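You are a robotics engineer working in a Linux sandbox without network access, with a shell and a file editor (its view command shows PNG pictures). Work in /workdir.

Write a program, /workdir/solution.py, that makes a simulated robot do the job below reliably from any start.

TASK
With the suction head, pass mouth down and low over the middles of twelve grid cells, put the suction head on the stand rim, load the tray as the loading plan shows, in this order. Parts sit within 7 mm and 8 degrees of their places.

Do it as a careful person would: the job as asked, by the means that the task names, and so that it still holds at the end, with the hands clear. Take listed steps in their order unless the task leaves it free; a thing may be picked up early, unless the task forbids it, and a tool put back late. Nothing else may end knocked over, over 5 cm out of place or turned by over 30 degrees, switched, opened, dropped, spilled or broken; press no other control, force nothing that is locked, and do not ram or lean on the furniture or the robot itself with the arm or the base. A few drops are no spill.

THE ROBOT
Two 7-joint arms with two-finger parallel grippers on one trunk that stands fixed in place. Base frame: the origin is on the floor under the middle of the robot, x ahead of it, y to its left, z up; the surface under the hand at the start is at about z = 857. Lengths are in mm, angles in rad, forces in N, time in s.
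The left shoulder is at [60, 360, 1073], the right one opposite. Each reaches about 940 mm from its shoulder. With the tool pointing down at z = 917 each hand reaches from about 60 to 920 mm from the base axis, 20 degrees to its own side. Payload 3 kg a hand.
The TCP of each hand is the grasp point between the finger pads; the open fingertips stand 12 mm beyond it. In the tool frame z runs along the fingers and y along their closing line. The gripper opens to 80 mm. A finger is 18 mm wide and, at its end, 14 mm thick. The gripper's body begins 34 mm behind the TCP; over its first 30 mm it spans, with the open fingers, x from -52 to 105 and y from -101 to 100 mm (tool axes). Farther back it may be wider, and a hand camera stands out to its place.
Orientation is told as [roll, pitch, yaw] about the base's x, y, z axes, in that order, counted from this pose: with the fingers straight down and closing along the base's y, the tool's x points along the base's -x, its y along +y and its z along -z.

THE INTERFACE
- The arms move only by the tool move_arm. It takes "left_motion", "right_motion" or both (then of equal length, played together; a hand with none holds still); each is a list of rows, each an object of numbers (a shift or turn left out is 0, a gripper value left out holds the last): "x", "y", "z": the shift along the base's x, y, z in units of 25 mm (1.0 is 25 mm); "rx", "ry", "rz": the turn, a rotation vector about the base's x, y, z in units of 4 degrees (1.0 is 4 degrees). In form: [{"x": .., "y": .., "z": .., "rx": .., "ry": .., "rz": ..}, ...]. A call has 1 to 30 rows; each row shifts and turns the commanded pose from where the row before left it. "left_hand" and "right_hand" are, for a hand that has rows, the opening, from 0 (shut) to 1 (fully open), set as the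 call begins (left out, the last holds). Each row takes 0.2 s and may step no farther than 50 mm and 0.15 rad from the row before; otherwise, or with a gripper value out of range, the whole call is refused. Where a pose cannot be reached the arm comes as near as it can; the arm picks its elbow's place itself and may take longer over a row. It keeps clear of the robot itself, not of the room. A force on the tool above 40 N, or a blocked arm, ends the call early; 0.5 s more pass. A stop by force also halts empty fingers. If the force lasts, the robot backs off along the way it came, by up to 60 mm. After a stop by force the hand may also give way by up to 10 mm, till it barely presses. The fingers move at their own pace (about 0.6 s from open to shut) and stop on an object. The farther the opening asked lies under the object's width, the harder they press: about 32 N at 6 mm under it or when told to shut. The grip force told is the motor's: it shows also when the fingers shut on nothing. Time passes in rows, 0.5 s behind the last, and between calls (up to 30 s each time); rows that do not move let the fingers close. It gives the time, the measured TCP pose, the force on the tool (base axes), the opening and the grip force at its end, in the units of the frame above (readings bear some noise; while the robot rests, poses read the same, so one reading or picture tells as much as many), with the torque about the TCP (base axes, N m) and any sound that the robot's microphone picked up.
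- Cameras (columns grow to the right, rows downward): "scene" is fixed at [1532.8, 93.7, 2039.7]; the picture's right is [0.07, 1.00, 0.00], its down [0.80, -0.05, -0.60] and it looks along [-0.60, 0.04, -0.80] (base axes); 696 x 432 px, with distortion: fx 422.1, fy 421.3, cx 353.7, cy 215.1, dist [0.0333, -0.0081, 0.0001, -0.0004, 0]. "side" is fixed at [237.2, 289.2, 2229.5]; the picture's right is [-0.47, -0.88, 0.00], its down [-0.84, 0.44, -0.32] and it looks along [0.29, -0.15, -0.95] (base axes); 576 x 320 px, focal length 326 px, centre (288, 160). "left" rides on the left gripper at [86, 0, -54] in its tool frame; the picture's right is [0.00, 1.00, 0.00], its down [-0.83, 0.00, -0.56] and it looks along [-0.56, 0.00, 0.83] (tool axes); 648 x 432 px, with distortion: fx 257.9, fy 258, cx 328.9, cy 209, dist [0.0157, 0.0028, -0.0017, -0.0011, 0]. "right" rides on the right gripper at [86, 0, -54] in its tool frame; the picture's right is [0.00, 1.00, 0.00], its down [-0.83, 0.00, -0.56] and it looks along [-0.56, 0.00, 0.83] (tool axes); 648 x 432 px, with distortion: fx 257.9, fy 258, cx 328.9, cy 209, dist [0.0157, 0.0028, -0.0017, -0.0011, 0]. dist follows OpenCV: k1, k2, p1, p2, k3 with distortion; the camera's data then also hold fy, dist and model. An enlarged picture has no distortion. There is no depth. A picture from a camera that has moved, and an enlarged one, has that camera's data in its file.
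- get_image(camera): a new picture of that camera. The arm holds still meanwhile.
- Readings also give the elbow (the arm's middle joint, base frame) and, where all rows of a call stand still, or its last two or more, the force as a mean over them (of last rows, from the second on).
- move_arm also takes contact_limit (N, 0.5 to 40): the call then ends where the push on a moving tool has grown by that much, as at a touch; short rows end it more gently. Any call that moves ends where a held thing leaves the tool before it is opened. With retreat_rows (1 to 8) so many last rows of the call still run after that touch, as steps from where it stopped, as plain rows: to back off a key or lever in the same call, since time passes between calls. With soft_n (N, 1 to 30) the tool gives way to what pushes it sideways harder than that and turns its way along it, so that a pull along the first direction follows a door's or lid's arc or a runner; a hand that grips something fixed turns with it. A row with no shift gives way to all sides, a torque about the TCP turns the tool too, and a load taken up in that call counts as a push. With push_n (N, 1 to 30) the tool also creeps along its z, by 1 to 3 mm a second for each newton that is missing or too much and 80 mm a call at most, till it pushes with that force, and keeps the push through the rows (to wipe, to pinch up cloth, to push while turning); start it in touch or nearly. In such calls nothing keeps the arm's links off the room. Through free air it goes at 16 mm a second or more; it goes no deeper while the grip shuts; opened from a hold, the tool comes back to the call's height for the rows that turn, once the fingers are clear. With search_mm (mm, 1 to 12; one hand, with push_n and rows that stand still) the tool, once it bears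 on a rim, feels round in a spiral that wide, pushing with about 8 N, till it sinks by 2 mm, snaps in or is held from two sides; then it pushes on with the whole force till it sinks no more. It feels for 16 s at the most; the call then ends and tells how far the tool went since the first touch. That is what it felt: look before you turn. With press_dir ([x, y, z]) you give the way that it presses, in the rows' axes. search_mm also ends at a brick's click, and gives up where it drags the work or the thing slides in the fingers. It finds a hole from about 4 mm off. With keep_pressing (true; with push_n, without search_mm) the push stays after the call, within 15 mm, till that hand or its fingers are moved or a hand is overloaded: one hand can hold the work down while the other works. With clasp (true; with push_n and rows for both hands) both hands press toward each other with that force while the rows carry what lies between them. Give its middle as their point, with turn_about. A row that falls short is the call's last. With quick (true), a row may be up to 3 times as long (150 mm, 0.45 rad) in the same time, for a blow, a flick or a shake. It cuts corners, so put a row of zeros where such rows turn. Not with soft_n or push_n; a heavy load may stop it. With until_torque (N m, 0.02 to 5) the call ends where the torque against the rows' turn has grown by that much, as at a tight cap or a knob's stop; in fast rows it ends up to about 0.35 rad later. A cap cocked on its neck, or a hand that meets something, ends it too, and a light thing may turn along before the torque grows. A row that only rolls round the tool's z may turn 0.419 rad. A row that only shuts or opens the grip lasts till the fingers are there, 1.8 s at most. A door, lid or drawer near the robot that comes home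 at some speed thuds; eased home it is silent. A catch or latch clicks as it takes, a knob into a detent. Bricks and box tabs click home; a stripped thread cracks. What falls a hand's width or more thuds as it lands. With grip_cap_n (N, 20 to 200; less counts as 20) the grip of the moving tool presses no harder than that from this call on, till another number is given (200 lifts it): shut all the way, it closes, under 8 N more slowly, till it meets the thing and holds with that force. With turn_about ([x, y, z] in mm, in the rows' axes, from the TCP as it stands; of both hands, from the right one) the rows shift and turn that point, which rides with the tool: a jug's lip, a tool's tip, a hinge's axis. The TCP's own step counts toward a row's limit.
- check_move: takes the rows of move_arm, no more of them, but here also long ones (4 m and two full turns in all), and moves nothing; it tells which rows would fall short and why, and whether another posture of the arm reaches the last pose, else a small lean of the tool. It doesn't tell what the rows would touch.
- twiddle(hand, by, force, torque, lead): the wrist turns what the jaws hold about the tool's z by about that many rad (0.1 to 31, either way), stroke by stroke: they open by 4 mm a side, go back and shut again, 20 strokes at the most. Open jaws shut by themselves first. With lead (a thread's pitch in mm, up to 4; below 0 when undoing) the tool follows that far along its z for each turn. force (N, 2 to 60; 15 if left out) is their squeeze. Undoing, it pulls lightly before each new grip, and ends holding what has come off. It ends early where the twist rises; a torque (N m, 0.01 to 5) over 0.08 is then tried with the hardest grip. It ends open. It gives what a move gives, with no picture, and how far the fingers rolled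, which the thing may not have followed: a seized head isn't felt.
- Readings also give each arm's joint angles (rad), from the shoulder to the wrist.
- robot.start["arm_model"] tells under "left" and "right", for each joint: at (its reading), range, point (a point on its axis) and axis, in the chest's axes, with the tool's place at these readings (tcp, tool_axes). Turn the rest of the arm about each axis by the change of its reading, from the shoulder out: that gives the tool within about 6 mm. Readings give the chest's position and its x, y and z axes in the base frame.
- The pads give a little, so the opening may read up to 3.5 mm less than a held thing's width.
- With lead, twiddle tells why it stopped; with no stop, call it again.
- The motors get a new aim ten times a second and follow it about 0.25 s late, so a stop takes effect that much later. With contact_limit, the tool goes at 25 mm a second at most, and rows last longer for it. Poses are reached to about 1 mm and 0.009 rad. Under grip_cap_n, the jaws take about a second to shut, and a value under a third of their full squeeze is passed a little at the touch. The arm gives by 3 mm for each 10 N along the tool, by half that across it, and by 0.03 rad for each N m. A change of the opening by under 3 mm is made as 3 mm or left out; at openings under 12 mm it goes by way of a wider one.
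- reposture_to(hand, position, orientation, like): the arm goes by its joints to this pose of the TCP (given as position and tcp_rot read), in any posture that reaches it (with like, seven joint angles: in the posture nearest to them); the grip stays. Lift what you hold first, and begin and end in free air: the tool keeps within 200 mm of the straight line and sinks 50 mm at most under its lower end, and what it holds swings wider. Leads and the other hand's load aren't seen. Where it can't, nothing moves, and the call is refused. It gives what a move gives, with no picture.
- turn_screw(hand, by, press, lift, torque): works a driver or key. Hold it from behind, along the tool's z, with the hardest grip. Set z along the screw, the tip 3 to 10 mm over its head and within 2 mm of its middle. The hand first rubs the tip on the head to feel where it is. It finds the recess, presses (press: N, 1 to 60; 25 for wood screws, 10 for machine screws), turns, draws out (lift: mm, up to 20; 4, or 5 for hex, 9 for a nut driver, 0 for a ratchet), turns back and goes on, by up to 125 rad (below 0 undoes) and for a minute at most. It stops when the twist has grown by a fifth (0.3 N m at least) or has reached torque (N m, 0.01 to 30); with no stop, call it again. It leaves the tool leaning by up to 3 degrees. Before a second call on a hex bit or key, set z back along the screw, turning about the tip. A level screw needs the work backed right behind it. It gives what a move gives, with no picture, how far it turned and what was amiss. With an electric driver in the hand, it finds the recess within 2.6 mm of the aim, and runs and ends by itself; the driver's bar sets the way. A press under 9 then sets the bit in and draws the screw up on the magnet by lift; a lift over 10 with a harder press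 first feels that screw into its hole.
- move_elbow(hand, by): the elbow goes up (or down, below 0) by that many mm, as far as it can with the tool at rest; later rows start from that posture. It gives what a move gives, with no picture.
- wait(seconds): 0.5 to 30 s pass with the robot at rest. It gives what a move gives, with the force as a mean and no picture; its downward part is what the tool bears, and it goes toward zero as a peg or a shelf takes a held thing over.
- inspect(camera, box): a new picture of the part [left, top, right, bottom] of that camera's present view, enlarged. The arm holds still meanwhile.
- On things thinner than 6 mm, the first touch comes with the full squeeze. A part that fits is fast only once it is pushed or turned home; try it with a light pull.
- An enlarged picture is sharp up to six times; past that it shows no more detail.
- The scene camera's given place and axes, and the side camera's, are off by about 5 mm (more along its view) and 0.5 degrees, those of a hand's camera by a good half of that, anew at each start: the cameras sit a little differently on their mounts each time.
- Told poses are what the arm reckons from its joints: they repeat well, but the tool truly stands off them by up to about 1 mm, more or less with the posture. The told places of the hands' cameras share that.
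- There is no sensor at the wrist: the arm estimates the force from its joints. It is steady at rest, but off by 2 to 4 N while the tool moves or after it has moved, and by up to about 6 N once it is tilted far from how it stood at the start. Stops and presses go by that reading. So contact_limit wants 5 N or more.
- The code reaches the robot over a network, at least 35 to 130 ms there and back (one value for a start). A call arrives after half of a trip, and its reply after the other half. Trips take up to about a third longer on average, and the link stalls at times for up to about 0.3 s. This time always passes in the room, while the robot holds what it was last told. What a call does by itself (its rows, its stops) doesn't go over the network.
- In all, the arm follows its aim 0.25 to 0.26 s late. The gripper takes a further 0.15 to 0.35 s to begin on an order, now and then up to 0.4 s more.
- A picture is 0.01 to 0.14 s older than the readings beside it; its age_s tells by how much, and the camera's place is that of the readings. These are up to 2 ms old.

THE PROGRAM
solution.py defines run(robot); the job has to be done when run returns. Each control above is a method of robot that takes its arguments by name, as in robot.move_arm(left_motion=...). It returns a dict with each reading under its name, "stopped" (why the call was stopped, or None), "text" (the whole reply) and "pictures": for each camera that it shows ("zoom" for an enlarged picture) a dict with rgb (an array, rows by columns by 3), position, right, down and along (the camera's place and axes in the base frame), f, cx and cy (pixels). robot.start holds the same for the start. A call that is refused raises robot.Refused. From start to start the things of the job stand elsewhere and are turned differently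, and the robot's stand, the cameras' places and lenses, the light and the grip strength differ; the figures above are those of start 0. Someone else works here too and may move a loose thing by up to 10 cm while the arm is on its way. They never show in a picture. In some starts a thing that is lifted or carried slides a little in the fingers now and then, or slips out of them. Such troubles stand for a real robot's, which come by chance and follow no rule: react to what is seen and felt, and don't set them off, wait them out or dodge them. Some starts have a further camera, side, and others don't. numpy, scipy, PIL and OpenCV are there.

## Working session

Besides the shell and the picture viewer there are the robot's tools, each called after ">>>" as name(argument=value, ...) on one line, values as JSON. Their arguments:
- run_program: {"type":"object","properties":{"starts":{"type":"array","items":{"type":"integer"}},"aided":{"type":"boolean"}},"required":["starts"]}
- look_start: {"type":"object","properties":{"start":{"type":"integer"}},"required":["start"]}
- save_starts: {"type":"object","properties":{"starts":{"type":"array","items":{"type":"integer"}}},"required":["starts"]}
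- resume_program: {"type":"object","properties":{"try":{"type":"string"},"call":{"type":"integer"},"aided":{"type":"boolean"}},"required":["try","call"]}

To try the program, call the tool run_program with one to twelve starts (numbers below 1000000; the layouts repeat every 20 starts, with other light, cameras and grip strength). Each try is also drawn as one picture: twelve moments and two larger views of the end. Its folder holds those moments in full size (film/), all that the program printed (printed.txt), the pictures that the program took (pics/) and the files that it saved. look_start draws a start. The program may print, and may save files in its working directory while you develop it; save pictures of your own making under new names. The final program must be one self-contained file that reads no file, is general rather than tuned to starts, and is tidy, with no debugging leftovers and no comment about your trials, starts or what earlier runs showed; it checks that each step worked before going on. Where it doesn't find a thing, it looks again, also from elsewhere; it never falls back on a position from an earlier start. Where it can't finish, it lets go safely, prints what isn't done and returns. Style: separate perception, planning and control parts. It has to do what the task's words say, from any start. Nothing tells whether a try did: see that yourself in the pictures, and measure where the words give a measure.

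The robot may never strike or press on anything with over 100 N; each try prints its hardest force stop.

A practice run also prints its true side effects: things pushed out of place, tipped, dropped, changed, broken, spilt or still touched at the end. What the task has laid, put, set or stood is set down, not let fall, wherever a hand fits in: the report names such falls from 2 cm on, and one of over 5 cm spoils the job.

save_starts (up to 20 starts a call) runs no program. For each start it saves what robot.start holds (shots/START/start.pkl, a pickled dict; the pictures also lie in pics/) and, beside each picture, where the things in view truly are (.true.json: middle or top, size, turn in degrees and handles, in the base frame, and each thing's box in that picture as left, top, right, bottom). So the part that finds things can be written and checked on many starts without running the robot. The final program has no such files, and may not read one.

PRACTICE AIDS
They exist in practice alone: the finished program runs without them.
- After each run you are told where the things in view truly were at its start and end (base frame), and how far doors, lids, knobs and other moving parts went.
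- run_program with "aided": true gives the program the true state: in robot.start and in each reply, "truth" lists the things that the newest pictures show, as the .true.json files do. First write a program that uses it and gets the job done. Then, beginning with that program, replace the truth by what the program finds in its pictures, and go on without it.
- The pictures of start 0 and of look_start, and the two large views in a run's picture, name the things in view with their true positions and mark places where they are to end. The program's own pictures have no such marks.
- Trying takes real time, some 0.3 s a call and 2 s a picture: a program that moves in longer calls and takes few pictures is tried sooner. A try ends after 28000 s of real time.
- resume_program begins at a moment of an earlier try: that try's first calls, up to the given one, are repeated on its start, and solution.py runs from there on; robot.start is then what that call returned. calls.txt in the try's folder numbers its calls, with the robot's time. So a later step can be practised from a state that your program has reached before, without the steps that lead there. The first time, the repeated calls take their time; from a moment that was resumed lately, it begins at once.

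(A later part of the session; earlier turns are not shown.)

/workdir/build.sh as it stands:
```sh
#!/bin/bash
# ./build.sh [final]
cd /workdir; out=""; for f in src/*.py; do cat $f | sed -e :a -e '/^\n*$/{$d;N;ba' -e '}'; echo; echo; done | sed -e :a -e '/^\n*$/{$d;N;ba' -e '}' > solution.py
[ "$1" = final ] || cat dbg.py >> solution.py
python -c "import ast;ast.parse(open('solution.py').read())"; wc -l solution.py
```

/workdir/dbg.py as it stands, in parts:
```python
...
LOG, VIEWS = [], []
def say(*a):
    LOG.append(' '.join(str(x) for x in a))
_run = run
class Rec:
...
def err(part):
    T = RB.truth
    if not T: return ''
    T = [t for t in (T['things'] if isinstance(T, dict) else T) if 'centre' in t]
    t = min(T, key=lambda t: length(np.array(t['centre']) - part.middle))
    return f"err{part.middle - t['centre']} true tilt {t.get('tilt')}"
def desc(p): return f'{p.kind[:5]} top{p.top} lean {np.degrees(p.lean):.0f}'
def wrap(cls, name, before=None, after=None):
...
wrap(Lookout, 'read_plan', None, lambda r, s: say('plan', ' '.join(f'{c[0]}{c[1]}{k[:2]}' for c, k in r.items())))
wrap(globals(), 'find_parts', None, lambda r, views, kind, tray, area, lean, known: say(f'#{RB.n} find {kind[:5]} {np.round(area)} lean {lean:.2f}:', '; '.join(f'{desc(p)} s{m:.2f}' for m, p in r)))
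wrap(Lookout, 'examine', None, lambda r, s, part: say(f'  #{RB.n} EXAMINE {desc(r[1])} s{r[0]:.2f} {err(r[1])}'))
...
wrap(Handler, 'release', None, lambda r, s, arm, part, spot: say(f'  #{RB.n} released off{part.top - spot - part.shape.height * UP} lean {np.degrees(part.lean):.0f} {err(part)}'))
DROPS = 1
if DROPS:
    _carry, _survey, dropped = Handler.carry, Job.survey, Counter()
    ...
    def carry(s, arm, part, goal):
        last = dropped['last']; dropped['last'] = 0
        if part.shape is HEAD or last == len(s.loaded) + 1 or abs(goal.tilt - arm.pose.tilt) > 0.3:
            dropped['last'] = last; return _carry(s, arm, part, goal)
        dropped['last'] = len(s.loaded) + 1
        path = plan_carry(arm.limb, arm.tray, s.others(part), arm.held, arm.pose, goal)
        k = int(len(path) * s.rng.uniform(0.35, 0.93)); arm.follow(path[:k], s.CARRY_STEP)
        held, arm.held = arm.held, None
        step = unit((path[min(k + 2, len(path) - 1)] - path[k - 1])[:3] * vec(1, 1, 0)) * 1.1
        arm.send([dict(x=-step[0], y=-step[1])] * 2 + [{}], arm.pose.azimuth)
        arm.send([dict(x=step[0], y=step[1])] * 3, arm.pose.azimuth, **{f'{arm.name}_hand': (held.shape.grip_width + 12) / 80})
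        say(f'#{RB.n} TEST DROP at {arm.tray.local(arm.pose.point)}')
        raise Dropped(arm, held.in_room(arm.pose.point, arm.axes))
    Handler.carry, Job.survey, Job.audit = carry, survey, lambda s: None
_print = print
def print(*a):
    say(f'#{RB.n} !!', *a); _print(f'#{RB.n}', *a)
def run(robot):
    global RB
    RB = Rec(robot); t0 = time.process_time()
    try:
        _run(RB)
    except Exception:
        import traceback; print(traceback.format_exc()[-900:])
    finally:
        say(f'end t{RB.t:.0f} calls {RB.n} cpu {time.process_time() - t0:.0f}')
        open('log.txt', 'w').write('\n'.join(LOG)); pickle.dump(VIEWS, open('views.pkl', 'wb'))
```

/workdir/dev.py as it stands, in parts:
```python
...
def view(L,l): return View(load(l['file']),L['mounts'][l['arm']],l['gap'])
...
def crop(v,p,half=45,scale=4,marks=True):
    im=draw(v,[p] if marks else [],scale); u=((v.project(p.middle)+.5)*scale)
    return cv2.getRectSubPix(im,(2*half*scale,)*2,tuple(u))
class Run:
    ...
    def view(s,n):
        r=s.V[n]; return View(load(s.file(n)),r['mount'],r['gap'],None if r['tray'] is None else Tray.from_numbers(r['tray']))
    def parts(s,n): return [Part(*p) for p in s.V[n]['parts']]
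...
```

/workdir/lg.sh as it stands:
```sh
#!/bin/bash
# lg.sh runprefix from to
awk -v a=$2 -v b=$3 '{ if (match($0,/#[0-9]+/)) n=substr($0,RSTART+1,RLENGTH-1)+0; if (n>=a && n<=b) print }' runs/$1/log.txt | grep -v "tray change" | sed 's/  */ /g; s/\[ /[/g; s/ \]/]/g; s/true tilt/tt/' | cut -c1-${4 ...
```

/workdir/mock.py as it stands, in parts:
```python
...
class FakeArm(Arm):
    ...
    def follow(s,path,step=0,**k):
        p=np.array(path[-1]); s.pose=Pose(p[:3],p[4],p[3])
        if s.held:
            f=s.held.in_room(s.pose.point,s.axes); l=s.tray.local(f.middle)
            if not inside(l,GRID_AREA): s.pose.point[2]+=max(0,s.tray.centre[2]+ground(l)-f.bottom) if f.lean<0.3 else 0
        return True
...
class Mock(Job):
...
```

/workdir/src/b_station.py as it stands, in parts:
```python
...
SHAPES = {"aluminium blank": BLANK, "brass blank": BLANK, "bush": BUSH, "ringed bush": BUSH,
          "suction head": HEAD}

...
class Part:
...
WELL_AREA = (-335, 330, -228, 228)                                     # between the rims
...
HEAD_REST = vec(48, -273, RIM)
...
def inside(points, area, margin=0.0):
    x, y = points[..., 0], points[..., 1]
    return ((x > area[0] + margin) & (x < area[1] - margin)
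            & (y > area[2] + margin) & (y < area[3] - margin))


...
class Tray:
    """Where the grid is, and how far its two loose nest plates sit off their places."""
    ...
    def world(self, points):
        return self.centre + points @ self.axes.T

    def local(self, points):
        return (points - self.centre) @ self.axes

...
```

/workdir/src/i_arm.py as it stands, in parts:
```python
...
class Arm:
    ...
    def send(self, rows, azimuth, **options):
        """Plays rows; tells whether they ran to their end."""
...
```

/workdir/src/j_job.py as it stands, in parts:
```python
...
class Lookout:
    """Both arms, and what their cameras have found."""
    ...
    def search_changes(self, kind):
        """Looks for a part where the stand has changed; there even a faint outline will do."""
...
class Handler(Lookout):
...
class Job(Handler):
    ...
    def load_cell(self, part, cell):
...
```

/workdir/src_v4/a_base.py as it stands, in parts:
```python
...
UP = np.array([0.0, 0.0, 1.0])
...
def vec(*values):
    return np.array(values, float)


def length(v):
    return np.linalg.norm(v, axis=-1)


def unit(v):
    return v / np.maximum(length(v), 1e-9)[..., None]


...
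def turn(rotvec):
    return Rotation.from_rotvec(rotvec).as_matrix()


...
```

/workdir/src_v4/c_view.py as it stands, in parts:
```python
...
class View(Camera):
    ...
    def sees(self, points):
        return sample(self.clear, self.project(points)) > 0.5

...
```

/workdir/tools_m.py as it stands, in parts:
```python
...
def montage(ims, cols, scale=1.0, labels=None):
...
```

```bash
cd /workdir && python - <<'E'
s=open('dbg.py').read()
s=s.replace("DROPS = 1\n","""wrap(globals(), 'changed_spots', None, lambda r, a, b, tray: say(f'#{RB.n} changes', '; '.join(f'{m:.2f} {tray.local(p)[:2]}' for m, p in r), 'cpu', int(time.process_time())))
def _found(r, s, kind):
    p = s.parts[-1]; say(f'#{RB.n} CHANGED -> {desc(p)} at{s.tray.local(p.middle)} axis{(p.axis * 10)} {err(p)} cpu {time.process_time():.0f}')
wrap(Lookout, 'search_changes', None, _found)
DROPS = 2
""")
s=s.replace("""lambda r, views, kind, tray, area, lean, known: say(""","""lambda r, views, kind, tray, area, lean, known, *a, **k: say(""")
s=s.replace("""        k = int(len(path) * s.rng.uniform(0.35, 0.93)); arm.follow(path[:k], s.CARRY_STEP)
""","""        k = int(len(path) * s.rng.uniform(0.35, 0.93))
        if DROPS == 2:
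            if len(s.loaded) >= 7: raise SystemExit
            within = inside(arm.tray.local(path[:, :3]), WELL_AREA, s.rng.uniform(25, 75))
            k = max(int(within.argmax()) + 1, 2) if within.any() else k
        arm.follow(path[:k], s.CARRY_STEP)
""")
s=s.replace("""        arm.send([dict(x=-step[0]""","""        if DROPS == 2: step = turn(s.rng.choice([0, 1.4, -1.4, 1.4, -1.4]) * UP) @ step * s.rng.uniform(0.4, 1)
        arm.send([dict(x=-step[0]""")
s=s.replace("""    Handler.carry, Job.survey, Job.audit =""","""    if DROPS == 2:
        _search = Lookout.search
        def search(s, kinds, areas):
            if s.stand_views and len(areas) > 1 and inside(vec(np.mean(areas[0][:2]), np.mean(areas[0][2:])), WELL_AREA, -20):
                n = len(s.parts); s.search_changes(kinds[0])
                if len(s.parts) > n: return
                areas = areas[:1]
            _search(s, kinds, areas)
        Lookout.search = search
        _next = Job.next_move
        Job.next_move = lambda s, tries: (say('ENOUGH') or 1 / 0) if len(s.loaded) >= 7 or RB.t > 1700 else _next(s, tries)
    Handler.carry, Job.survey, Job.audit =""")
s=s.replace("            if len(s.loaded) >= 7: raise SystemExit\n","")
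s=s.replace("def say(*a):\n    LOG.append(' '.join(str(x) for x in a))","def say(*a):\n    LOG.append(' '.join(str(x) for x in a)); open('log.txt', 'a').write(LOG[-1] + '\\n')")
s=s.replace("    except Exception:\n        import traceback;","    except ZeroDivisionError:\n        pass\n    except Exception:\n        import traceback;")
open('dbg.py','w').write(s)
E
./build.sh && timeout 300 python mock.py 18 2>&1 | tail -3; cat mock.py | head -40
```

```text
2119 solution.py
18 12 OK Rsu0.50/0 Rbu0.50/0 Rbu0.50/0 Rbu0.50/0 Ral0.70/3 Lal0.50/0 Ral0.50/1 Ral0.50/0 Lal0.70/2 Lbr0.45/2 Lal0.75/5 Lal0.95/9 Lal0.50/0 Lbr0.50/1 31s
"""Planning-only run of the job with perfect perception."""
from dev import *
for f in ('src/i_arm.py','src/j_job.py'): exec(compile(open(f).read(),f,'exec'))
PLAN={(0,1):'brass blank',(1,1):'brass blank',**{(r,c):'aluminium blank' for r in range(3) for c in (2,3)},(3,2):'bush',(3,3):'bush',(4,3):'bush'}
class FakeRobot:
    class Refused(Exception): pass
class FakeArm(Arm):
    def __init__(s,name,tray):
        s.name=name; side=1 if name=='left' else -1; s.limb=Limb(side,vec(60,360*side,1073)); s.tray=tray; s.held=None; s.gap=80
        p=s.limb.shoulder+vec(390,side*240,110); s.pose=Pose(p,s.limb.azimuth(p,0.3),0.15)
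    axes=property(lambda s:s.pose.axes); twisted=blocked=False
    def follow(s,path,step=0,**k):
        p=np.array(path[-1]); s.pose=Pose(p[:3],p[4],p[3])
        if s.held:
            f=s.held.in_room(s.pose.point,s.axes); l=s.tray.local(f.middle)
            if not inside(l,GRID_AREA): s.pose.point[2]+=max(0,s.tray.centre[2]+ground(l)-f.bottom) if f.lean<0.3 else 0
        return True
    def open_to(s,g): s.gap=g; s.held=None
    def shut(s): s.gap=s.width
    def look(s): return None
class Mock(Job):
    def __init__(s,tray,parts,verbose=False):
        s.robot=FakeRobot; s.tray=tray; s.parts=parts; s.arms=[FakeArm(n,tray) for n in ('left','right')]; s.parked=set(); s.failed_grips=[]
        s.plan=dict(PLAN); s.swept=s.head_rests=False; s.loaded={}; s.notes=[]; s.picks=0
    def survey(s): pass
    def audit(s): pass
    def find_missing(s,x): pass
    def review(s,*a): pass
    def check_hold(s,arm): pass
    def check_tray(s,*a): pass
    def forget(s,part): s.notes.append('FORGET')
    def pick(s,arm,part,grip):
        arm.width=part.shape.grip_width; s.picks+=1
        s.notes.append(f'{arm.name[0].upper()}{part.kind[:2]}{hold_of(grip.held):.2f}/{grip.cost:.0f}'); super().pick(arm,part,grip)
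    def release(s,arm,part,spot):
        resting=arm.held.in_room(arm.pose.point,arm.axes)
        part.move_to(Part(part.kind,spot+part.shape.height*UP,UP) if resting.lean<0.3 else resting)
        arm.open_to(release_gap(part)); arm.go(arm.pose.shifted(65*UP))
def layout(k):
    T=tools_m.things(k); tray=Tray(vec(802,tools_m.gridy(k),840),0,np.zeros((2,2))); parts=[]
```

```bash
cd /workdir && sed -i 's/arm.width=part.shape.grip_width;/arm.width=span(grip.held);/; s/arm.open_to(release_gap(part)); arm.go/arm.open_to(release_gap(arm.held)); arm.go/' mock.py && tail -12 mock.py && cat > t60.py <<'E'
src=open('mock.py').read(); exec(src[:src.index('def layout')])
for gy in (0,151,-198):
  for kind,cell in (('bush',(3,2)),('aluminium blank',(1,2))):
    for name,c,ax in (('along+',(-46,-177,4),(1,.05,0)),('along-',(-46,-177,4),(-1,0,0)),('left',(-100,183,4),(1,0,0)),('front',(-270,50,9),(0,1,0))):
        t=Tray(vec(802,gy,840),0.0,np.zeros((2,2))); head=Part('suction head',t.world(HEAD_REST+60*UP),UP)
        ax=unit(vec(*ax)); p=Part(kind,t.world(vec(*c))+SHAPES[kind].height/2*ax,ax)
        M=Mock(t,[head,p])
        try: M.load_cell(p,cell); r='OK' if M.loaded else 'not seated'
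        except Exception as e: r=repr(e)
        print(gy,kind[:4],name,r,*M.notes)
E
timeout 550 python t60.py
```

```text
HEADWAY=0.0
def play(tray,parts):
    global print
    m=Mock(tray,parts); P=__builtins__['print'] if isinstance(__builtins__,dict) else __builtins__.print
    print=lambda *a:m.notes.append('['+' '.join(map(str,a))+']') if not m.notes or str(a[0]) not in m.notes[-1] else None
    try: m.work()
    except Trouble as t: m.notes.append('STOP '+str(t))
    print=P
    return m
if __name__=='__main__':
    for k in map(int,sys.argv[1:]):
        t0=time.time(); m=play(*layout(k)); print(k,len(m.parts),'OK' if not m.undone() else m.undone(),' '.join(m.notes)[:500],f'{time.time()-t0:.0f}s',flush=True)
0 bush along+ OK Rbu3.14/14 Rbu1.47/7 Rbu0.50/0
0 bush along- OK Rbu3.14/14 Rbu1.47/7 Rbu0.50/0
0 bush left OK Lbu3.14/15 Lbu1.47/7 Rbu0.50/0
0 bush front OK Lbu1.22/8 Rbu0.50/0
0 alum along+ OK Ral3.14/14 Ral1.47/6 Lal0.50/0
0 alum along- OK Ral3.14/14 Ral0.92/6 Lal0.50/0
0 alum left OK Lal3.14/15 Lal1.47/6 Lal0.50/0
0 alum front OK Lal3.14/10 Lal0.92/6 Lal0.50/0
151 bush along+ OK Rbu3.14/15 Rbu1.47/7 Lbu0.50/0
151 bush along- OK Rbu3.14/14 Rbu1.47/7 Lbu0.50/0
151 bush left OK Lbu3.14/14 Lbu1.47/7 Lbu0.50/0
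151 bush front OK Lbu1.22/9 Lbu0.50/0
151 alum along+ OK Ral3.14/15 Ral1.47/6 Ral0.50/0
151 alum along- OK Ral3.14/14 Ral0.92/6 Ral0.50/0
151 alum left OK Lal3.14/14 Lal0.92/5 Ral0.50/0
151 alum front OK Lal3.14/10 Lal0.92/6 Ral0.50/0
-198 bush along+ OK Rbu3.14/14 Rbu1.47/7 Rbu0.50/0
-198 bush along- OK Rbu3.14/14 Rbu1.47/7 Rbu0.50/0
-198 bush left OK Lbu3.14/14 Lbu1.47/7 Rbu0.50/0
-198 bush front OK Lbu1.22/9 Rbu0.50/0
-198 alum along+ OK Ral3.14/14 Ral1.07/6 Ral0.45/0
-198 alum along- OK Ral3.14/14 Ral1.02/6 Ral0.45/0
-198 alum left OK Lal3.14/14 Lal1.12/6 Ral0.45/0
-198 alum front OK Lal3.14/10 Lal0.92/6 Ral0.45/0
```

>>> run_program(starts=[16,3,10], aided=true)

```text
start 16: the program ran to its end; ended at 1553 s after 581 calls; force stops 0; side effects: none; picture: runs/027_start16/film.png
truly, at the start (base frame, mm): suction head middle [785.0, -229.0, 890.0], turned 5.0 degrees; steel cell grid middle [802.0, 51.0, 817.0], turned -90.0 degrees; stand rim top [850.0, -222.0, 860.0], turned -90.0 degrees; aluminium blank middle [730.0, 390.0, 900.0], turned -31.0 degrees; aluminium blank middle [556.0, 644.0, 900.0], turned 61.0 degrees; aluminium blank middle [495.0, 516.0, 903.0], turned 165.0 degrees; aluminium blank middle [731.0, 594.0, 900.0], turned -91.0 degrees; aluminium blank middle [816.0, 566.0, 900.0], turned 13.0 degrees; aluminium blank middle [637.0, 604.0, 900.0], turned 119.0 degrees; brass blank middle [833.0, 645.0, 900.0], turned 153.0 degrees; brass blank middle [741.0, 666.0, 900.0], turned 121.0 degrees; machined bush middle [368.0, -636.0, 899.0], turned -103.0 degrees; machined bush middle [500.0, -551.0, 899.0], turned -96.0 degrees; machined bush middle [448.0, -613.0, 899.0], turned 75.0 degrees; vent button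 middle [785.0, -229.0, 922.0], slid to -0.0 (shut 0.0, open 3.0); square cover plate middle [522.0, -335.0, 871.0], turned -89.0 degrees
truly, at the end (base frame, mm): suction head middle [785.0, -229.0, 890.0], turned 5.0 degrees; steel cell grid middle [802.0, 51.0, 817.0], turned -90.0 degrees; stand rim top [850.0, -222.0, 860.0], turned -90.0 degrees; aluminium blank middle [772.0, 18.0, 825.0], turned -110.0 degrees; aluminium blank middle [556.0, 644.0, 900.0], turned 61.0 degrees; aluminium blank middle [704.0, 19.0, 825.0], turned 41.0 degrees; aluminium blank middle [731.0, 594.0, 900.0], turned -91.0 degrees; aluminium blank middle [637.0, 18.0, 825.0], turned 65.0 degrees; aluminium blank middle [637.0, 604.0, 900.0], turned 119.0 degrees; brass blank middle [638.0, 80.0, 825.0], turned -7.0 degrees; brass blank middle [741.0, 666.0, 900.0], turned 121.0 degrees; machined bush middle [834.0, 19.0, 824.0], turned 18.0 degrees; machined bush middle [833.0, -46.0, 824.0], turned 5.0 degrees; machined bush middle [899.0, -46.0, 824.0], turned -149.0 degrees; sliding carrier plate middle [780.0, 56.0, 826.0], slid to 0.0 (shut 0.0, open 240.0); steel parts tray middle [801.0, 51.0, 812.0], turned -90.0 degrees
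truly, parts that move: vent button slides from 0 (shut) to 3 (open) mm: -0 at the start, -0 to -0 on the way, -0 at the end; sliding carrier plate slides from 0 (shut) to 240 (open) mm: 0 at the start, 0 to 0 on the way, 0 at the end; gauge carriage slides from 0 (shut) to 85 (open) mm: 0 at the start, 0 to 0 on the way, 0 at the end; gauge power key slides from 0 (shut) to 2 (open) mm: -0 at the start, -0 to -0 on the way, -0 at the end; abrasive disc turns from 0 (shut) to 360 (open) degrees: 0 at the start, 0 to 0 on the way, 0 at the end; gauge plunger slides from 0 (shut) to 25 (open) mm: -0 at the start, -0 to -0 on the way, -0 at the end
#74 the bush slipped out
#134 the bush slipped out
#221 the aluminium blank slipped out
#304 the aluminium blank slipped out
#362 the brass blank slipped out
#434 the aluminium blank slipped out
#512 the bush slipped out

start 3: the program ran to its end; ended at 1663 s after 588 calls; force stops 0; side effects: none; picture: runs/027_start3/film.png
truly, at the start (base frame, mm): suction head middle [789.0, -189.0, 890.0], turned -104.0 degrees; steel cell grid middle [802.0, 51.0, 817.0], turned -90.0 degrees; stand rim top [850.0, -222.0, 860.0], turned -90.0 degrees; aluminium blank middle [594.0, 594.0, 900.0], turned 108.0 degrees; aluminium blank middle [827.0, 450.0, 900.0], turned -123.0 degrees; aluminium blank middle [534.0, 454.0, 903.0], turned 136.0 degrees; aluminium blank middle [898.0, 484.0, 900.0], turned 151.0 degrees; aluminium blank middle [825.0, 562.0, 900.0], turned -77.0 degrees; aluminium blank middle [754.0, 387.0, 900.0], turned -174.0 degrees; brass blank middle [711.0, 653.0, 900.0], turned 22.0 degrees; brass blank middle [805.0, 636.0, 900.0], turned -142.0 degrees; machined bush middle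 [438.0, -558.0, 899.0], turned 40.0 degrees; machined bush middle [515.0, -626.0, 902.0], turned -88.0 degrees; machined bush middle [529.0, -553.0, 899.0], turned 38.0 degrees; vent button middle [789.0, -189.0, 922.0], slid to -0.0 (shut 0.0, open 3.0); square cover plate middle [522.0, -335.0, 871.0], turned -89.0 degrees
truly, at the end (base frame, mm): suction head middle [789.0, -189.0, 890.0], turned -104.0 degrees; steel cell grid middle [802.0, 51.0, 817.0], turned -90.0 degrees; stand rim top [850.0, -222.0, 860.0], turned -90.0 degrees; aluminium blank middle [594.0, 594.0, 900.0], turned 108.0 degrees; aluminium blank middle [703.0, -46.0, 825.0], turned 102.0 degrees; aluminium blank middle [636.0, -46.0, 825.0], turned -162.0 degrees; aluminium blank middle [771.0, 19.0, 825.0], turned -57.0 degrees; aluminium blank middle [825.0, 562.0, 900.0], turned -77.0 degrees; aluminium blank middle [772.0, -47.0, 825.0], turned 154.0 degrees; brass blank middle [711.0, 653.0, 900.0], turned 22.0 degrees; brass blank middle [637.0, 82.0, 825.0], turned 160.0 degrees; machined bush middle [625.0, -129.0, 847.0], turned 176.0 degrees; machined bush middle [901.0, -46.0, 824.0], turned -5.0 degrees; machined bush middle [833.0, -47.0, 824.0], turned 111.0 degrees; black nest plate middle [900.0, -14.0, 800.0], turned -90.0 degrees; steel parts tray middle [801.0, 51.0, 812.0], turned -90.0 degrees
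truly, parts that move: vent button slides from 0 (shut) to 3 (open) mm: -0 at the start, -0 to -0 on the way, -0 at the end; sliding carrier plate slides from 0 (shut) to 240 (open) mm: 0 at the start, 0 to 0 on the way, 0 at the end; gauge carriage slides from 0 (shut) to 85 (open) mm: 0 at the start, 0 to 0 on the way, 0 at the end; gauge power key slides from 0 (shut) to 2 (open) mm: -0 at the start, -0 to -0 on the way, -0 at the end; abrasive disc turns from 0 (shut) to 360 (open) degrees: 0 at the start, 0 to 0 on the way, 0 at the end; gauge plunger slides from 0 (shut) to 25 (open) mm: -0 at the start, -0 to -0 on the way, -0 at the end
#73 the bush slipped out
#144 the bush slipped out
#181 the bush is not where it was
#234 the aluminium blank slipped out
#313 the aluminium blank slipped out
#382 the brass blank slipped out
#459 the aluminium blank slipped out
#538 the bush slipped out

start 10: the program ran to its end; ended at 1151 s after 472 calls; force stops 0; side effects: none; picture: runs/027_start10/film.png
truly, at the start (base frame, mm): suction head middle [792.0, -110.0, 890.0], turned -70.0 degrees; steel cell grid middle [802.0, 152.0, 817.0], turned -90.0 degrees; stand rim top [850.0, -122.0, 860.0], turned -90.0 degrees; aluminium blank middle [631.0, 707.0, 900.0], turned -118.0 degrees; aluminium blank middle [537.0, 526.0, 902.0], turned 148.0 degrees; aluminium blank middle [525.0, 620.0, 902.0], turned -87.0 degrees; aluminium blank middle [829.0, 531.0, 900.0], turned 19.0 degrees; aluminium blank middle [737.0, 562.0, 903.0], turned -90.0 degrees; aluminium blank middle [828.0, 611.0, 900.0], turned -146.0 degrees; brass blank middle [845.0, 675.0, 900.0], turned 5.0 degrees; brass blank middle [657.0, 490.0, 900.0], turned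 128.0 degrees; machined bush middle [470.0, -543.0, 899.0], turned 144.0 degrees; machined bush middle [379.0, -541.0, 899.0], turned -16.0 degrees; machined bush middle [614.0, -526.0, 902.0], turned -84.0 degrees; square cover plate middle [496.0, 526.0, 871.0], turned -86.0 degrees; square cover plate middle [522.0, -235.0, 871.0], turned -89.0 degrees
truly, at the end (base frame, mm): suction head middle [792.0, -110.0, 890.0], turned -70.0 degrees; steel cell grid middle [803.0, 150.0, 817.0], turned -90.0 degrees; stand rim top [850.0, -122.0, 860.0], turned -90.0 degrees; aluminium blank middle [631.0, 707.0, 900.0], turned -118.0 degrees; aluminium blank middle [704.0, 119.0, 825.0], turned 132.0 degrees; aluminium blank middle [525.0, 620.0, 902.0], turned -87.0 degrees; aluminium blank middle [772.0, 119.0, 825.0], turned -51.0 degrees; aluminium blank middle [771.0, 55.0, 825.0], turned -81.0 degrees; aluminium blank middle [636.0, 54.0, 825.0], turned 143.0 degrees; brass blank middle [845.0, 675.0, 900.0], turned 5.0 degrees; brass blank middle [639.0, 180.0, 825.0], turned 16.0 degrees; machined bush middle [833.0, 53.0, 824.0], turned -160.0 degrees; machined bush middle [379.0, -541.0, 899.0], turned -16.0 degrees; machined bush middle [833.0, 119.0, 824.0], turned -64.0 degrees; black nest plate middle [703.0, 87.0, 800.0], turned -90.0 degrees; sliding carrier plate middle [780.0, 156.0, 826.0], slid to 0.0 (shut 0.0, open 240.0)
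truly, parts that move: vent button slides from 0 (shut) to 3 (open) mm: -0 at the start, -0 to -0 on the way, -0 at the end; sliding carrier plate slides from 0 (shut) to 240 (open) mm: 0 at the start, 0 to 0 on the way, 0 at the end; gauge carriage slides from 0 (shut) to 85 (open) mm: 0 at the start, 0 to 0 on the way, 0 at the end; gauge power key slides from 0 (shut) to 2 (open) mm: -0 at the start, -0 to -0 on the way, -0 at the end; gauge plunger slides from 0 (shut) to 25 (open) mm: -0 at the start, -0 to -0 on the way, -0 at the end; abrasive disc turns from 0 (shut) to 360 (open) degrees: 0 at the start, 0 to 0 on the way, 0 at the end
#71 the bush slipped out
#87 the bush is not where it was
#128 the aluminium blank slipped out
#208 the aluminium blank slipped out
#255 the brass blank slipped out
#307 the aluminium blank slipped out
#340 the aluminium blank slipped out
#394 the bush slipped out
#433 the aluminium blank slipped out
```

```bash
cd /workdir; for s in 16 3 10; do echo == $s; grep -E "changes|CHANGED|PICK|!!|STOP|refind failed" runs/027_start$s/log.txt | sed 's/  */ /g; s/\[ /[/g; s/ \]/]/g; s/true tilt/tt/' | grep -v "lean 0 tilt" | cut -c1-150; done
```

```text
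== 16
#74 !! the bush slipped out
#84 changes 0.62 [-27. -135.]; 0.56 [-319. -265.]; 0.27 [-189. -263.] cpu 107
#104 CHANGED -> bush top[776.9 -86.8 897.4] lean 0 at[-26.4 -136.3 26.3] axis[-0. -0. 10.] err[0.9 0.2 -0.6] tt 0 cpu 183
#134 !! the bush slipped out
#144 changes 0.78 [-191. -181.]; 0.58 [-319. -267.]; 0.27 [-193. -263.] cpu 192
#167 CHANGED -> bush top[583.4 -105.4 845.8] lean 93 at[-199.3 -175.9 6.5] axis[-7.1 7.1 -0.5] err[0.9 0.2 0.2] tt 93 cpu 247
#167 t496 PICK left bush top[583.4 -105.4 845.8] lean 93 tilt -0.15 swing 3.1 hold 1.47 cost 15.3
 #182 STOP stopped in row 5 (left hand): the force on the tool changed by as much as was asked; the commanded pose now lies on the row's line
#186 t548 PICK right bush top[418.7 -13.6 928.7] lean 1 tilt 0.60 swing 1.0 hold 0.59 cost 2.9
#221 !! the aluminium blank slipped out
#231 changes 0.81 [-95. 189.]; 0.78 [-335. -295.]; 0.50 [-83. 313.] cpu 256
#254 CHANGED -> alumi top[709.5 268.4 872.5] lean 61 at[-95.4 192.2 16.9] axis[0.2 8.7 4.8] err[-0.1 0.2 -1.] tt 60 cpu 303
#254 t719 PICK left alumi top[709.5 268.4 872.5] lean 61 tilt -0.30 swing 1.7 hold 0.77 cost 1.9
 #268 STOP stopped in row 5 (left hand): the force on the tool changed by as much as was asked; the commanded pose now lies on the row's line
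#304 !! the aluminium blank slipped out
#314 changes 0.68 [-269. 9.]; 0.53 [-81. 313.]; 0.31 [-335. -245.] cpu 312
#333 CHANGED -> alumi top[542.3 61.6 891.2] lean 0 at[-259.3 12.4 20.7] axis[-0. 0. 10.] err[-0.7 0.6 -0.8] tt 0 cpu 351
#362 !! the brass blank slipped out
#375 changes 0.85 [-145. 193.]; 0.55 [-83. 313.]; 0.24 [-201. -7.] cpu 357
#387 CHANGED -> brass top[658. 272. 874.7] lean 59 at[-144.8 196.5 18.6] axis[-0.5 8.5 5.2] err[-0.5 0.3 -0.8] tt 56 cpu 381
#387 t1026 PICK left brass top[658. 272. 874.7] lean 59 tilt -0.30 swing 1.8 hold 0.73 cost 2.2
#405 t1072 PICK left brass top[418.4 -13.4 930.6] lean 1 tilt 0.45 swing 0.0 hold 0.44 cost 0.4
#434 !! the aluminium blank slipped out
#446 changes 0.68 [-281. -17.]; 0.53 [-81. 313.]; 0.27 [-201. -9.] cpu 390
#464 CHANGED -> alumi top[481.9 52.8 846.2] lean 90 at[-293.4 -11.1 5.9] axis[-8.8 4.7 0.1] err[-0.6 -0.2 0.] tt 90 cpu 441
#464 t1202 PICK left alumi top[481.9 52.8 846.2] lean 90 tilt -0.10 swing 0.2 hold 1.48 cost 8.3
#512 !! the bush slipped out
#523 changes 0.78 [-335. -291.]; 0.68 [-169. -177.]; 0.50 [-81. 313.] cpu 449
#546 CHANGED -> bush top[623.4 -93.5 853.7] lean 81 at[-167.9 -169.3 9.2] axis[-3.6 9.2 1.5] err[0.7 -0.2 -0.6] tt 83 cpu 533
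#546 t1454 PICK left bush top[623.4 -93.5 853.7] lean 81 tilt 0.00 swing 2.6 hold 1.42 cost 6.7
 #559 STOP stopped in row 4 (left hand): the force on the tool changed by as much as was asked; the commanded pose now lies on the row's line
== 3
#73 !! the bush slipped out
#83 changes 0.72 [-95. -173.]; 0.04 [-321. -87.]; 0.03 [305. 137.] cpu 110
#91 CHANGED -> bush top[706.9 -78.3 854.6] lean 80 at[-93.4 -155.2 10.1] axis[-1.1 9.8 1.7] err[1.1 -0.7 -1.2] tt 81 cpu 136
#91 t262 PICK left bush top[706.9 -78.3 854.6] lean 80 tilt -0.25 swing 2.3 hold 1.15 cost 5.5
 #106 STOP stopped in row 4 (left hand): the force on the tool changed by as much as was asked; the commanded pose now lies on the row's line
#110 t330 PICK right bush top[418.7 -15.9 927.6] lean 1 tilt 0.50 swing 1.0 hold 0.49 cost 0.7
#144 !! the bush slipped out
#158 changes 0.73 [-149. -179.]; 0.27 [-205. 7.]; 0.17 [-235. 189.] cpu 148
#173 CHANGED -> bush top[641.1 -153.9 844.5] lean 87 at[-151.1 -175.4 4.] axis[-3.8 -9.3 0.5] err[3. 5. -10.9] tt 80 cpu 220
#173 t497 PICK left bush top[641.1 -153.9 844.5] lean 87 tilt 0.20 swing 2.3 hold -1.32 cost 24.3
 #176 refind failed bush top[641.1 -153.9 844.5] lean 87 s-0.02
 #178 refind failed bush top[641.1 -153.9 844.5] lean 87 s0.04
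#181 !! the bush is not where it was
#190 changes 0.70 [-153. -179.]; 0.11 [-201. -3.]; 0.07 [13. -109.] cpu 222
#197 CHANGED -> bush top[833.5 -47.6 852.2] lean 0 at[30.4 -95.6 -16.] axis[-0. -0. 10.] err[0.6 -0.5 -0.8] tt 0 cpu 257
#234 !! the aluminium blank slipped out
#244 changes 0.71 [-91. 143.]; 0.70 [-153. -179.]; 0.70 [-87. 183.] cpu 463
#264 CHANGED -> alumi top[718.5 183.9 862.1] lean 74 at[-86.1 162.4 12.8] axis[0.8 -9.6 2.7] err[0.2 0.7 -0.] tt 74 cpu 506
#264 t787 PICK left alumi top[718.5 183.9 862.1] lean 74 tilt 0.90 swing 1.9 hold -0.40 cost 3.8
 #280 STOP stopped in row 4 (left hand): the force on the tool changed by as much as was asked; the commanded pose now lies on the row's line
#301 t872 PICK left alumi top[540. 454.3 931.7] lean 10 tilt 0.30 swing -0.3 hold 0.47 cost 0.7
#313 !! the aluminium blank slipped out
#323 changes 0.74 [-335. 71.]; 0.71 [-153. -179.]; 0.63 [-57. 313.] cpu 516
#349 CHANGED -> alumi top[480.3 119.5 886.] lean 11 at[-316.3 69.4 15.7] axis[-1.8 0.1 9.8] err[0.8 0.2 -1.5] tt 10 cpu 555
#349 t1004 PICK right alumi top[480.3 119.5 886.] lean 11 tilt 0.65 swing 0.9 hold 0.47 cost 0.6
#382 !! the brass blank slipped out
#392 changes 0.84 [-163. 191.]; 0.71 [-153. -179.]; 0.63 [-59. 313.] cpu 561
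#413 CHANGED -> brass top[624.6 254.2 846.5] lean 95 at[-158. 184. 9.5] axis[-6.9 7.2 -0.8] err[1.3 0.6 1.] tt 94 cpu 597
#413 t1168 PICK left brass top[624.6 254.2 846.5] lean 95 tilt 0.70 swing 2.6 hold -0.79 cost 10.8
 #426 STOP stopped in row 4 (left hand): the force on the tool changed by as much as was asked; the commanded pose now lies on the row's line
#430 t1215 PICK left brass top[417.3 -14.4 929.8] lean 1 tilt 0.45 swing 0.0 hold 0.46 cost 0.3
#459 !! the aluminium blank slipped out
#469 changes 0.70 [-153. -179.]; 0.63 [-57. 313.]; 0.62 [-251. 153.] cpu 605
#489 CHANGED -> alumi top[554.6 225.4 849.2] lean 90 at[-247.9 145.5 7.6] axis[0. 10. 0.] err[0.6 1.4 0.1] tt 90 cpu 653
#489 t1355 PICK left alumi top[554.6 225.4 849.2] lean 90 tilt -0.15 swing 1.8 hold 1.42 cost 6.2
#538 !! the bush slipped out
#549 changes 0.74 [-179. -175.]; 0.71 [-127. -183.]; 0.62 [-57. 313.] cpu 663
#570 CHANGED -> bush top[676.4 -135.4 885.3] lean 0 at[-127.1 -185.3 15.4] axis[-0. 0. 10.] err[0.4 -0.4 -1.7] tt 0 cpu 749
== 10
 #71 STOP stopped in row 9 (right hand): the held thing left the tool; the commanded pose is now the measured one
#71 !! the bush slipped out
 #86 refind failed bush top[540.3 -475.7 926.5] lean 0 s-0.07
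#87 !! the bush is not where it was
#116 t342 PICK left alumi top[829.3 530.6 928.3] lean 6 tilt 0.55 swing 0.0 hold 0.52 cost 1.0
#128 !! the aluminium blank slipped out
#138 changes 0.84 [-49. 187.]; 0.07 [49. -43.]; 0.04 [-211. 89.] cpu 159
#144 CHANGED -> alumi top[723.2 348.2 845.9] lean 90 at[-50.2 191.1 6.4] axis[-9.7 2.5 0.] err[0.3 -0.3 -0.2] tt 90 cpu 177
#144 t389 PICK left alumi top[723.2 348.2 845.9] lean 90 tilt 0.70 swing 1.4 hold 3.14 cost 15.4
 #159 STOP stopped in row 4 (left hand): the force on the tool changed by as much as was asked; the commanded pose now lies on the row's line
#163 t443 PICK left alumi top[376.4 63.1 886.8] lean 90 tilt -0.65 swing 0.0 hold 0.93 cost 2.6
 #175 STOP stopped in row 5 (left hand): the force on the tool changed by as much as was asked; the commanded pose now lies on the row's line
#196 t504 PICK left alumi top[541.9 526.4 931.7] lean 9 tilt 0.35 swing -0.2 hold 0.51 cost 0.2
#208 !! the aluminium blank slipped out
#218 changes 0.72 [-255. -13.]; 0.13 [-49. -43.]; 0.06 [47. -41.] cpu 188
#224 CHANGED -> alumi top[551.6 123.2 891.2] lean 0 at[-251.2 -25. 22.] axis[0. 0. 10.] err[0.6 0.2 -0.8] tt 0 cpu 202
#255 !! the brass blank slipped out
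#265 changes 0.84 [-105. 187.]; 0.68 [-151. 313.]; 0.18 [-49. -41.] cpu 208
#277 CHANGED -> brass top[700.9 331.9 890.3] lean 7 at[-102.3 180.7 20.8] axis[0.2 1.1 9.9] err[-0.6 0.5 -0.5] tt 8 cpu 240
#277 t683 PICK left brass top[700.9 331.9 890.3] lean 7 tilt 0.35 swing 1.4 hold 0.46 cost 0.8
#307 !! the aluminium blank slipped out
#317 changes 0.73 [-281. 17.]; 0.66 [-151. 313.]; 0.20 [-177. 55.] cpu 248
#332 CHANGED -> alumi top[521.6 165.1 889.] lean 5 at[-278.3 16.6 19.3] axis[-0.9 0. 10.] err[0.5 -0. -1.9] tt 6 cpu 270
#332 t813 PICK right alumi top[521.6 165.1 889.] lean 5 tilt 0.60 swing 0.9 hold 0.51 cost 0.7
 #340 STOP stopped in row 6 (right hand): the held thing left the tool; the commanded pose is now the measured one
#340 !! the aluminium blank slipped out
#350 changes 0.73 [-283. 15.]; 0.68 [-151. 313.]; 0.19 [-177. 55.] cpu 273
#362 CHANGED -> alumi top[520.3 162.7 888.] lean 0 at[-282.5 14.3 18.2] axis[-0. -0. 10.] err[0.3 -0.3 -1.] tt 0 cpu 295
#394 !! the bush slipped out
#433 !! the aluminium blank slipped out
#443 changes 0.68 [-151. 313.]; 0.64 [-247. 205.]; 0.24 [-51. -43.] cpu 328
#455 CHANGED -> alumi top[561.9 344.2 887.9] lean 0 at[-241. 196.2 18.4] axis[0. 0. 10.] err[-0.1 0.2 -1.1] tt 0 cpu 353
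```

```bash
cd /workdir && ./lg.sh 027_start3 144 199 260; cat > t61.py <<'E'
from dev import *
R=Run('027_start3'); ns=[n for n in R.V if 158<n<=197]; print(ns)
T=R.V[197]['truth']; T=[t for t in (T['things'] if isinstance(T,dict) else T) if 'bush' in t.get('name','')]
print(T[0].keys()); print([ (t['centre'],t.get('tilt'),t.get('axis')) for t in T])
c=vec(*min(T,key=lambda t:length(vec(*t['centre'])-vec(650,-130,850)))['centre'])
p=Part('bush',c+29*UP,UP)
ims=[crop(R.view(n),p,60,3,False) for n in ns if R.view(n).sees(c[None])[0]][:12]
cv2.imwrite('v/a.png',montage(ims,4))
E
python t61.py
```

```text
#144 TEST DROP at [-118. -165.9 70.5]
#144 !! the bush slipped out
 #148 untwist left from [0.9 0.4 -0.4 1.5 0. 1.1 -2.5]
 to [0.6 0.4 -0. 1.5 -0.1 1.1 -2.4] off 1
#158 changes 0.73 [-149. -179.]; 0.27 [-205. 7.]; 0.17 [-235. 189.] cpu 148
#166 find bush [-175. -123. -205. -153.] lean 0.00: 
#166 find bush [-175. -123. -205. -153.] lean 0.50: 
#166 find bush [-175. -123. -205. -153.] lean 1.00: 
#166 find bush [-175. -123. -205. -153.] lean 1.57: bush top[641.1 -153.9 844.5] lean 87 s0.16
#173 find bush [-231. -179. -19. 33.] lean 0.00: 
#173 find bush [-231. -179. -19. 33.] lean 0.50: 
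#173 find bush [-231. -179. -19. 33.] lean 1.00: 
#173 find bush [-231. -179. -19. 33.] lean 1.57: bush top[625.2 68.8 855.] lean 90 s0.13
#173 CHANGED -> bush top[641.1 -153.9 844.5] lean 87 at[-151.1 -175.4 4.] axis[-3.8 -9.3 0.5] err[3. 5. -10.9] tt 80 cpu 220
#173 t497 PICK left bush top[641.1 -153.9 844.5] lean 87 tilt 0.20 swing 2.3 hold -1.32 cost 24.3
 #176 refind failed bush top[641.1 -153.9 844.5] lean 87 s-0.02
 #176 review bush top[641.1 -153.9 844.5] lean 87 err[3. 5. -10.9] tt 80
 #178 refind failed bush top[641.1 -153.9 844.5] lean 87 s0.04
 #178 review bush top[641.1 -153.9 844.5] lean 87 err[3. 5. -10.9] tt 80
#181 !! the bush is not where it was
#190 changes 0.70 [-153. -179.]; 0.11 [-201. -3.]; 0.07 [13. -109.] cpu 222
#197 find bush [-179. -127. -205. -153.] lean 0.00: 
#197 find bush [-179. -127. -205. -153.] lean 0.50: 
#197 find bush [-179. -127. -205. -153.] lean 1.00: 
#197 find bush [-179. -127. -205. -153.] lean 1.57: 
#197 CHANGED -> bush top[833.5 -47.6 852.2] lean 0 at[30.4 -95.6 -16.] axis[-0. -0. 10.] err[0.6 -0.5 -0.8] tt 0 cpu 257
[162, 164, 166, 169, 171, 173, 176, 178, 184, 186, 188, 190, 193, 195, 197]
dict_keys(['name', 'centre', 'size', 'yaw', 'tilt', 'foot_top_z'])
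[([649.0, -128.0, 847.0], 101, None), ([515.0, -626.0, 902.0], 0, None), ([833.0, -47.0, 824.0], 0, None)]
```

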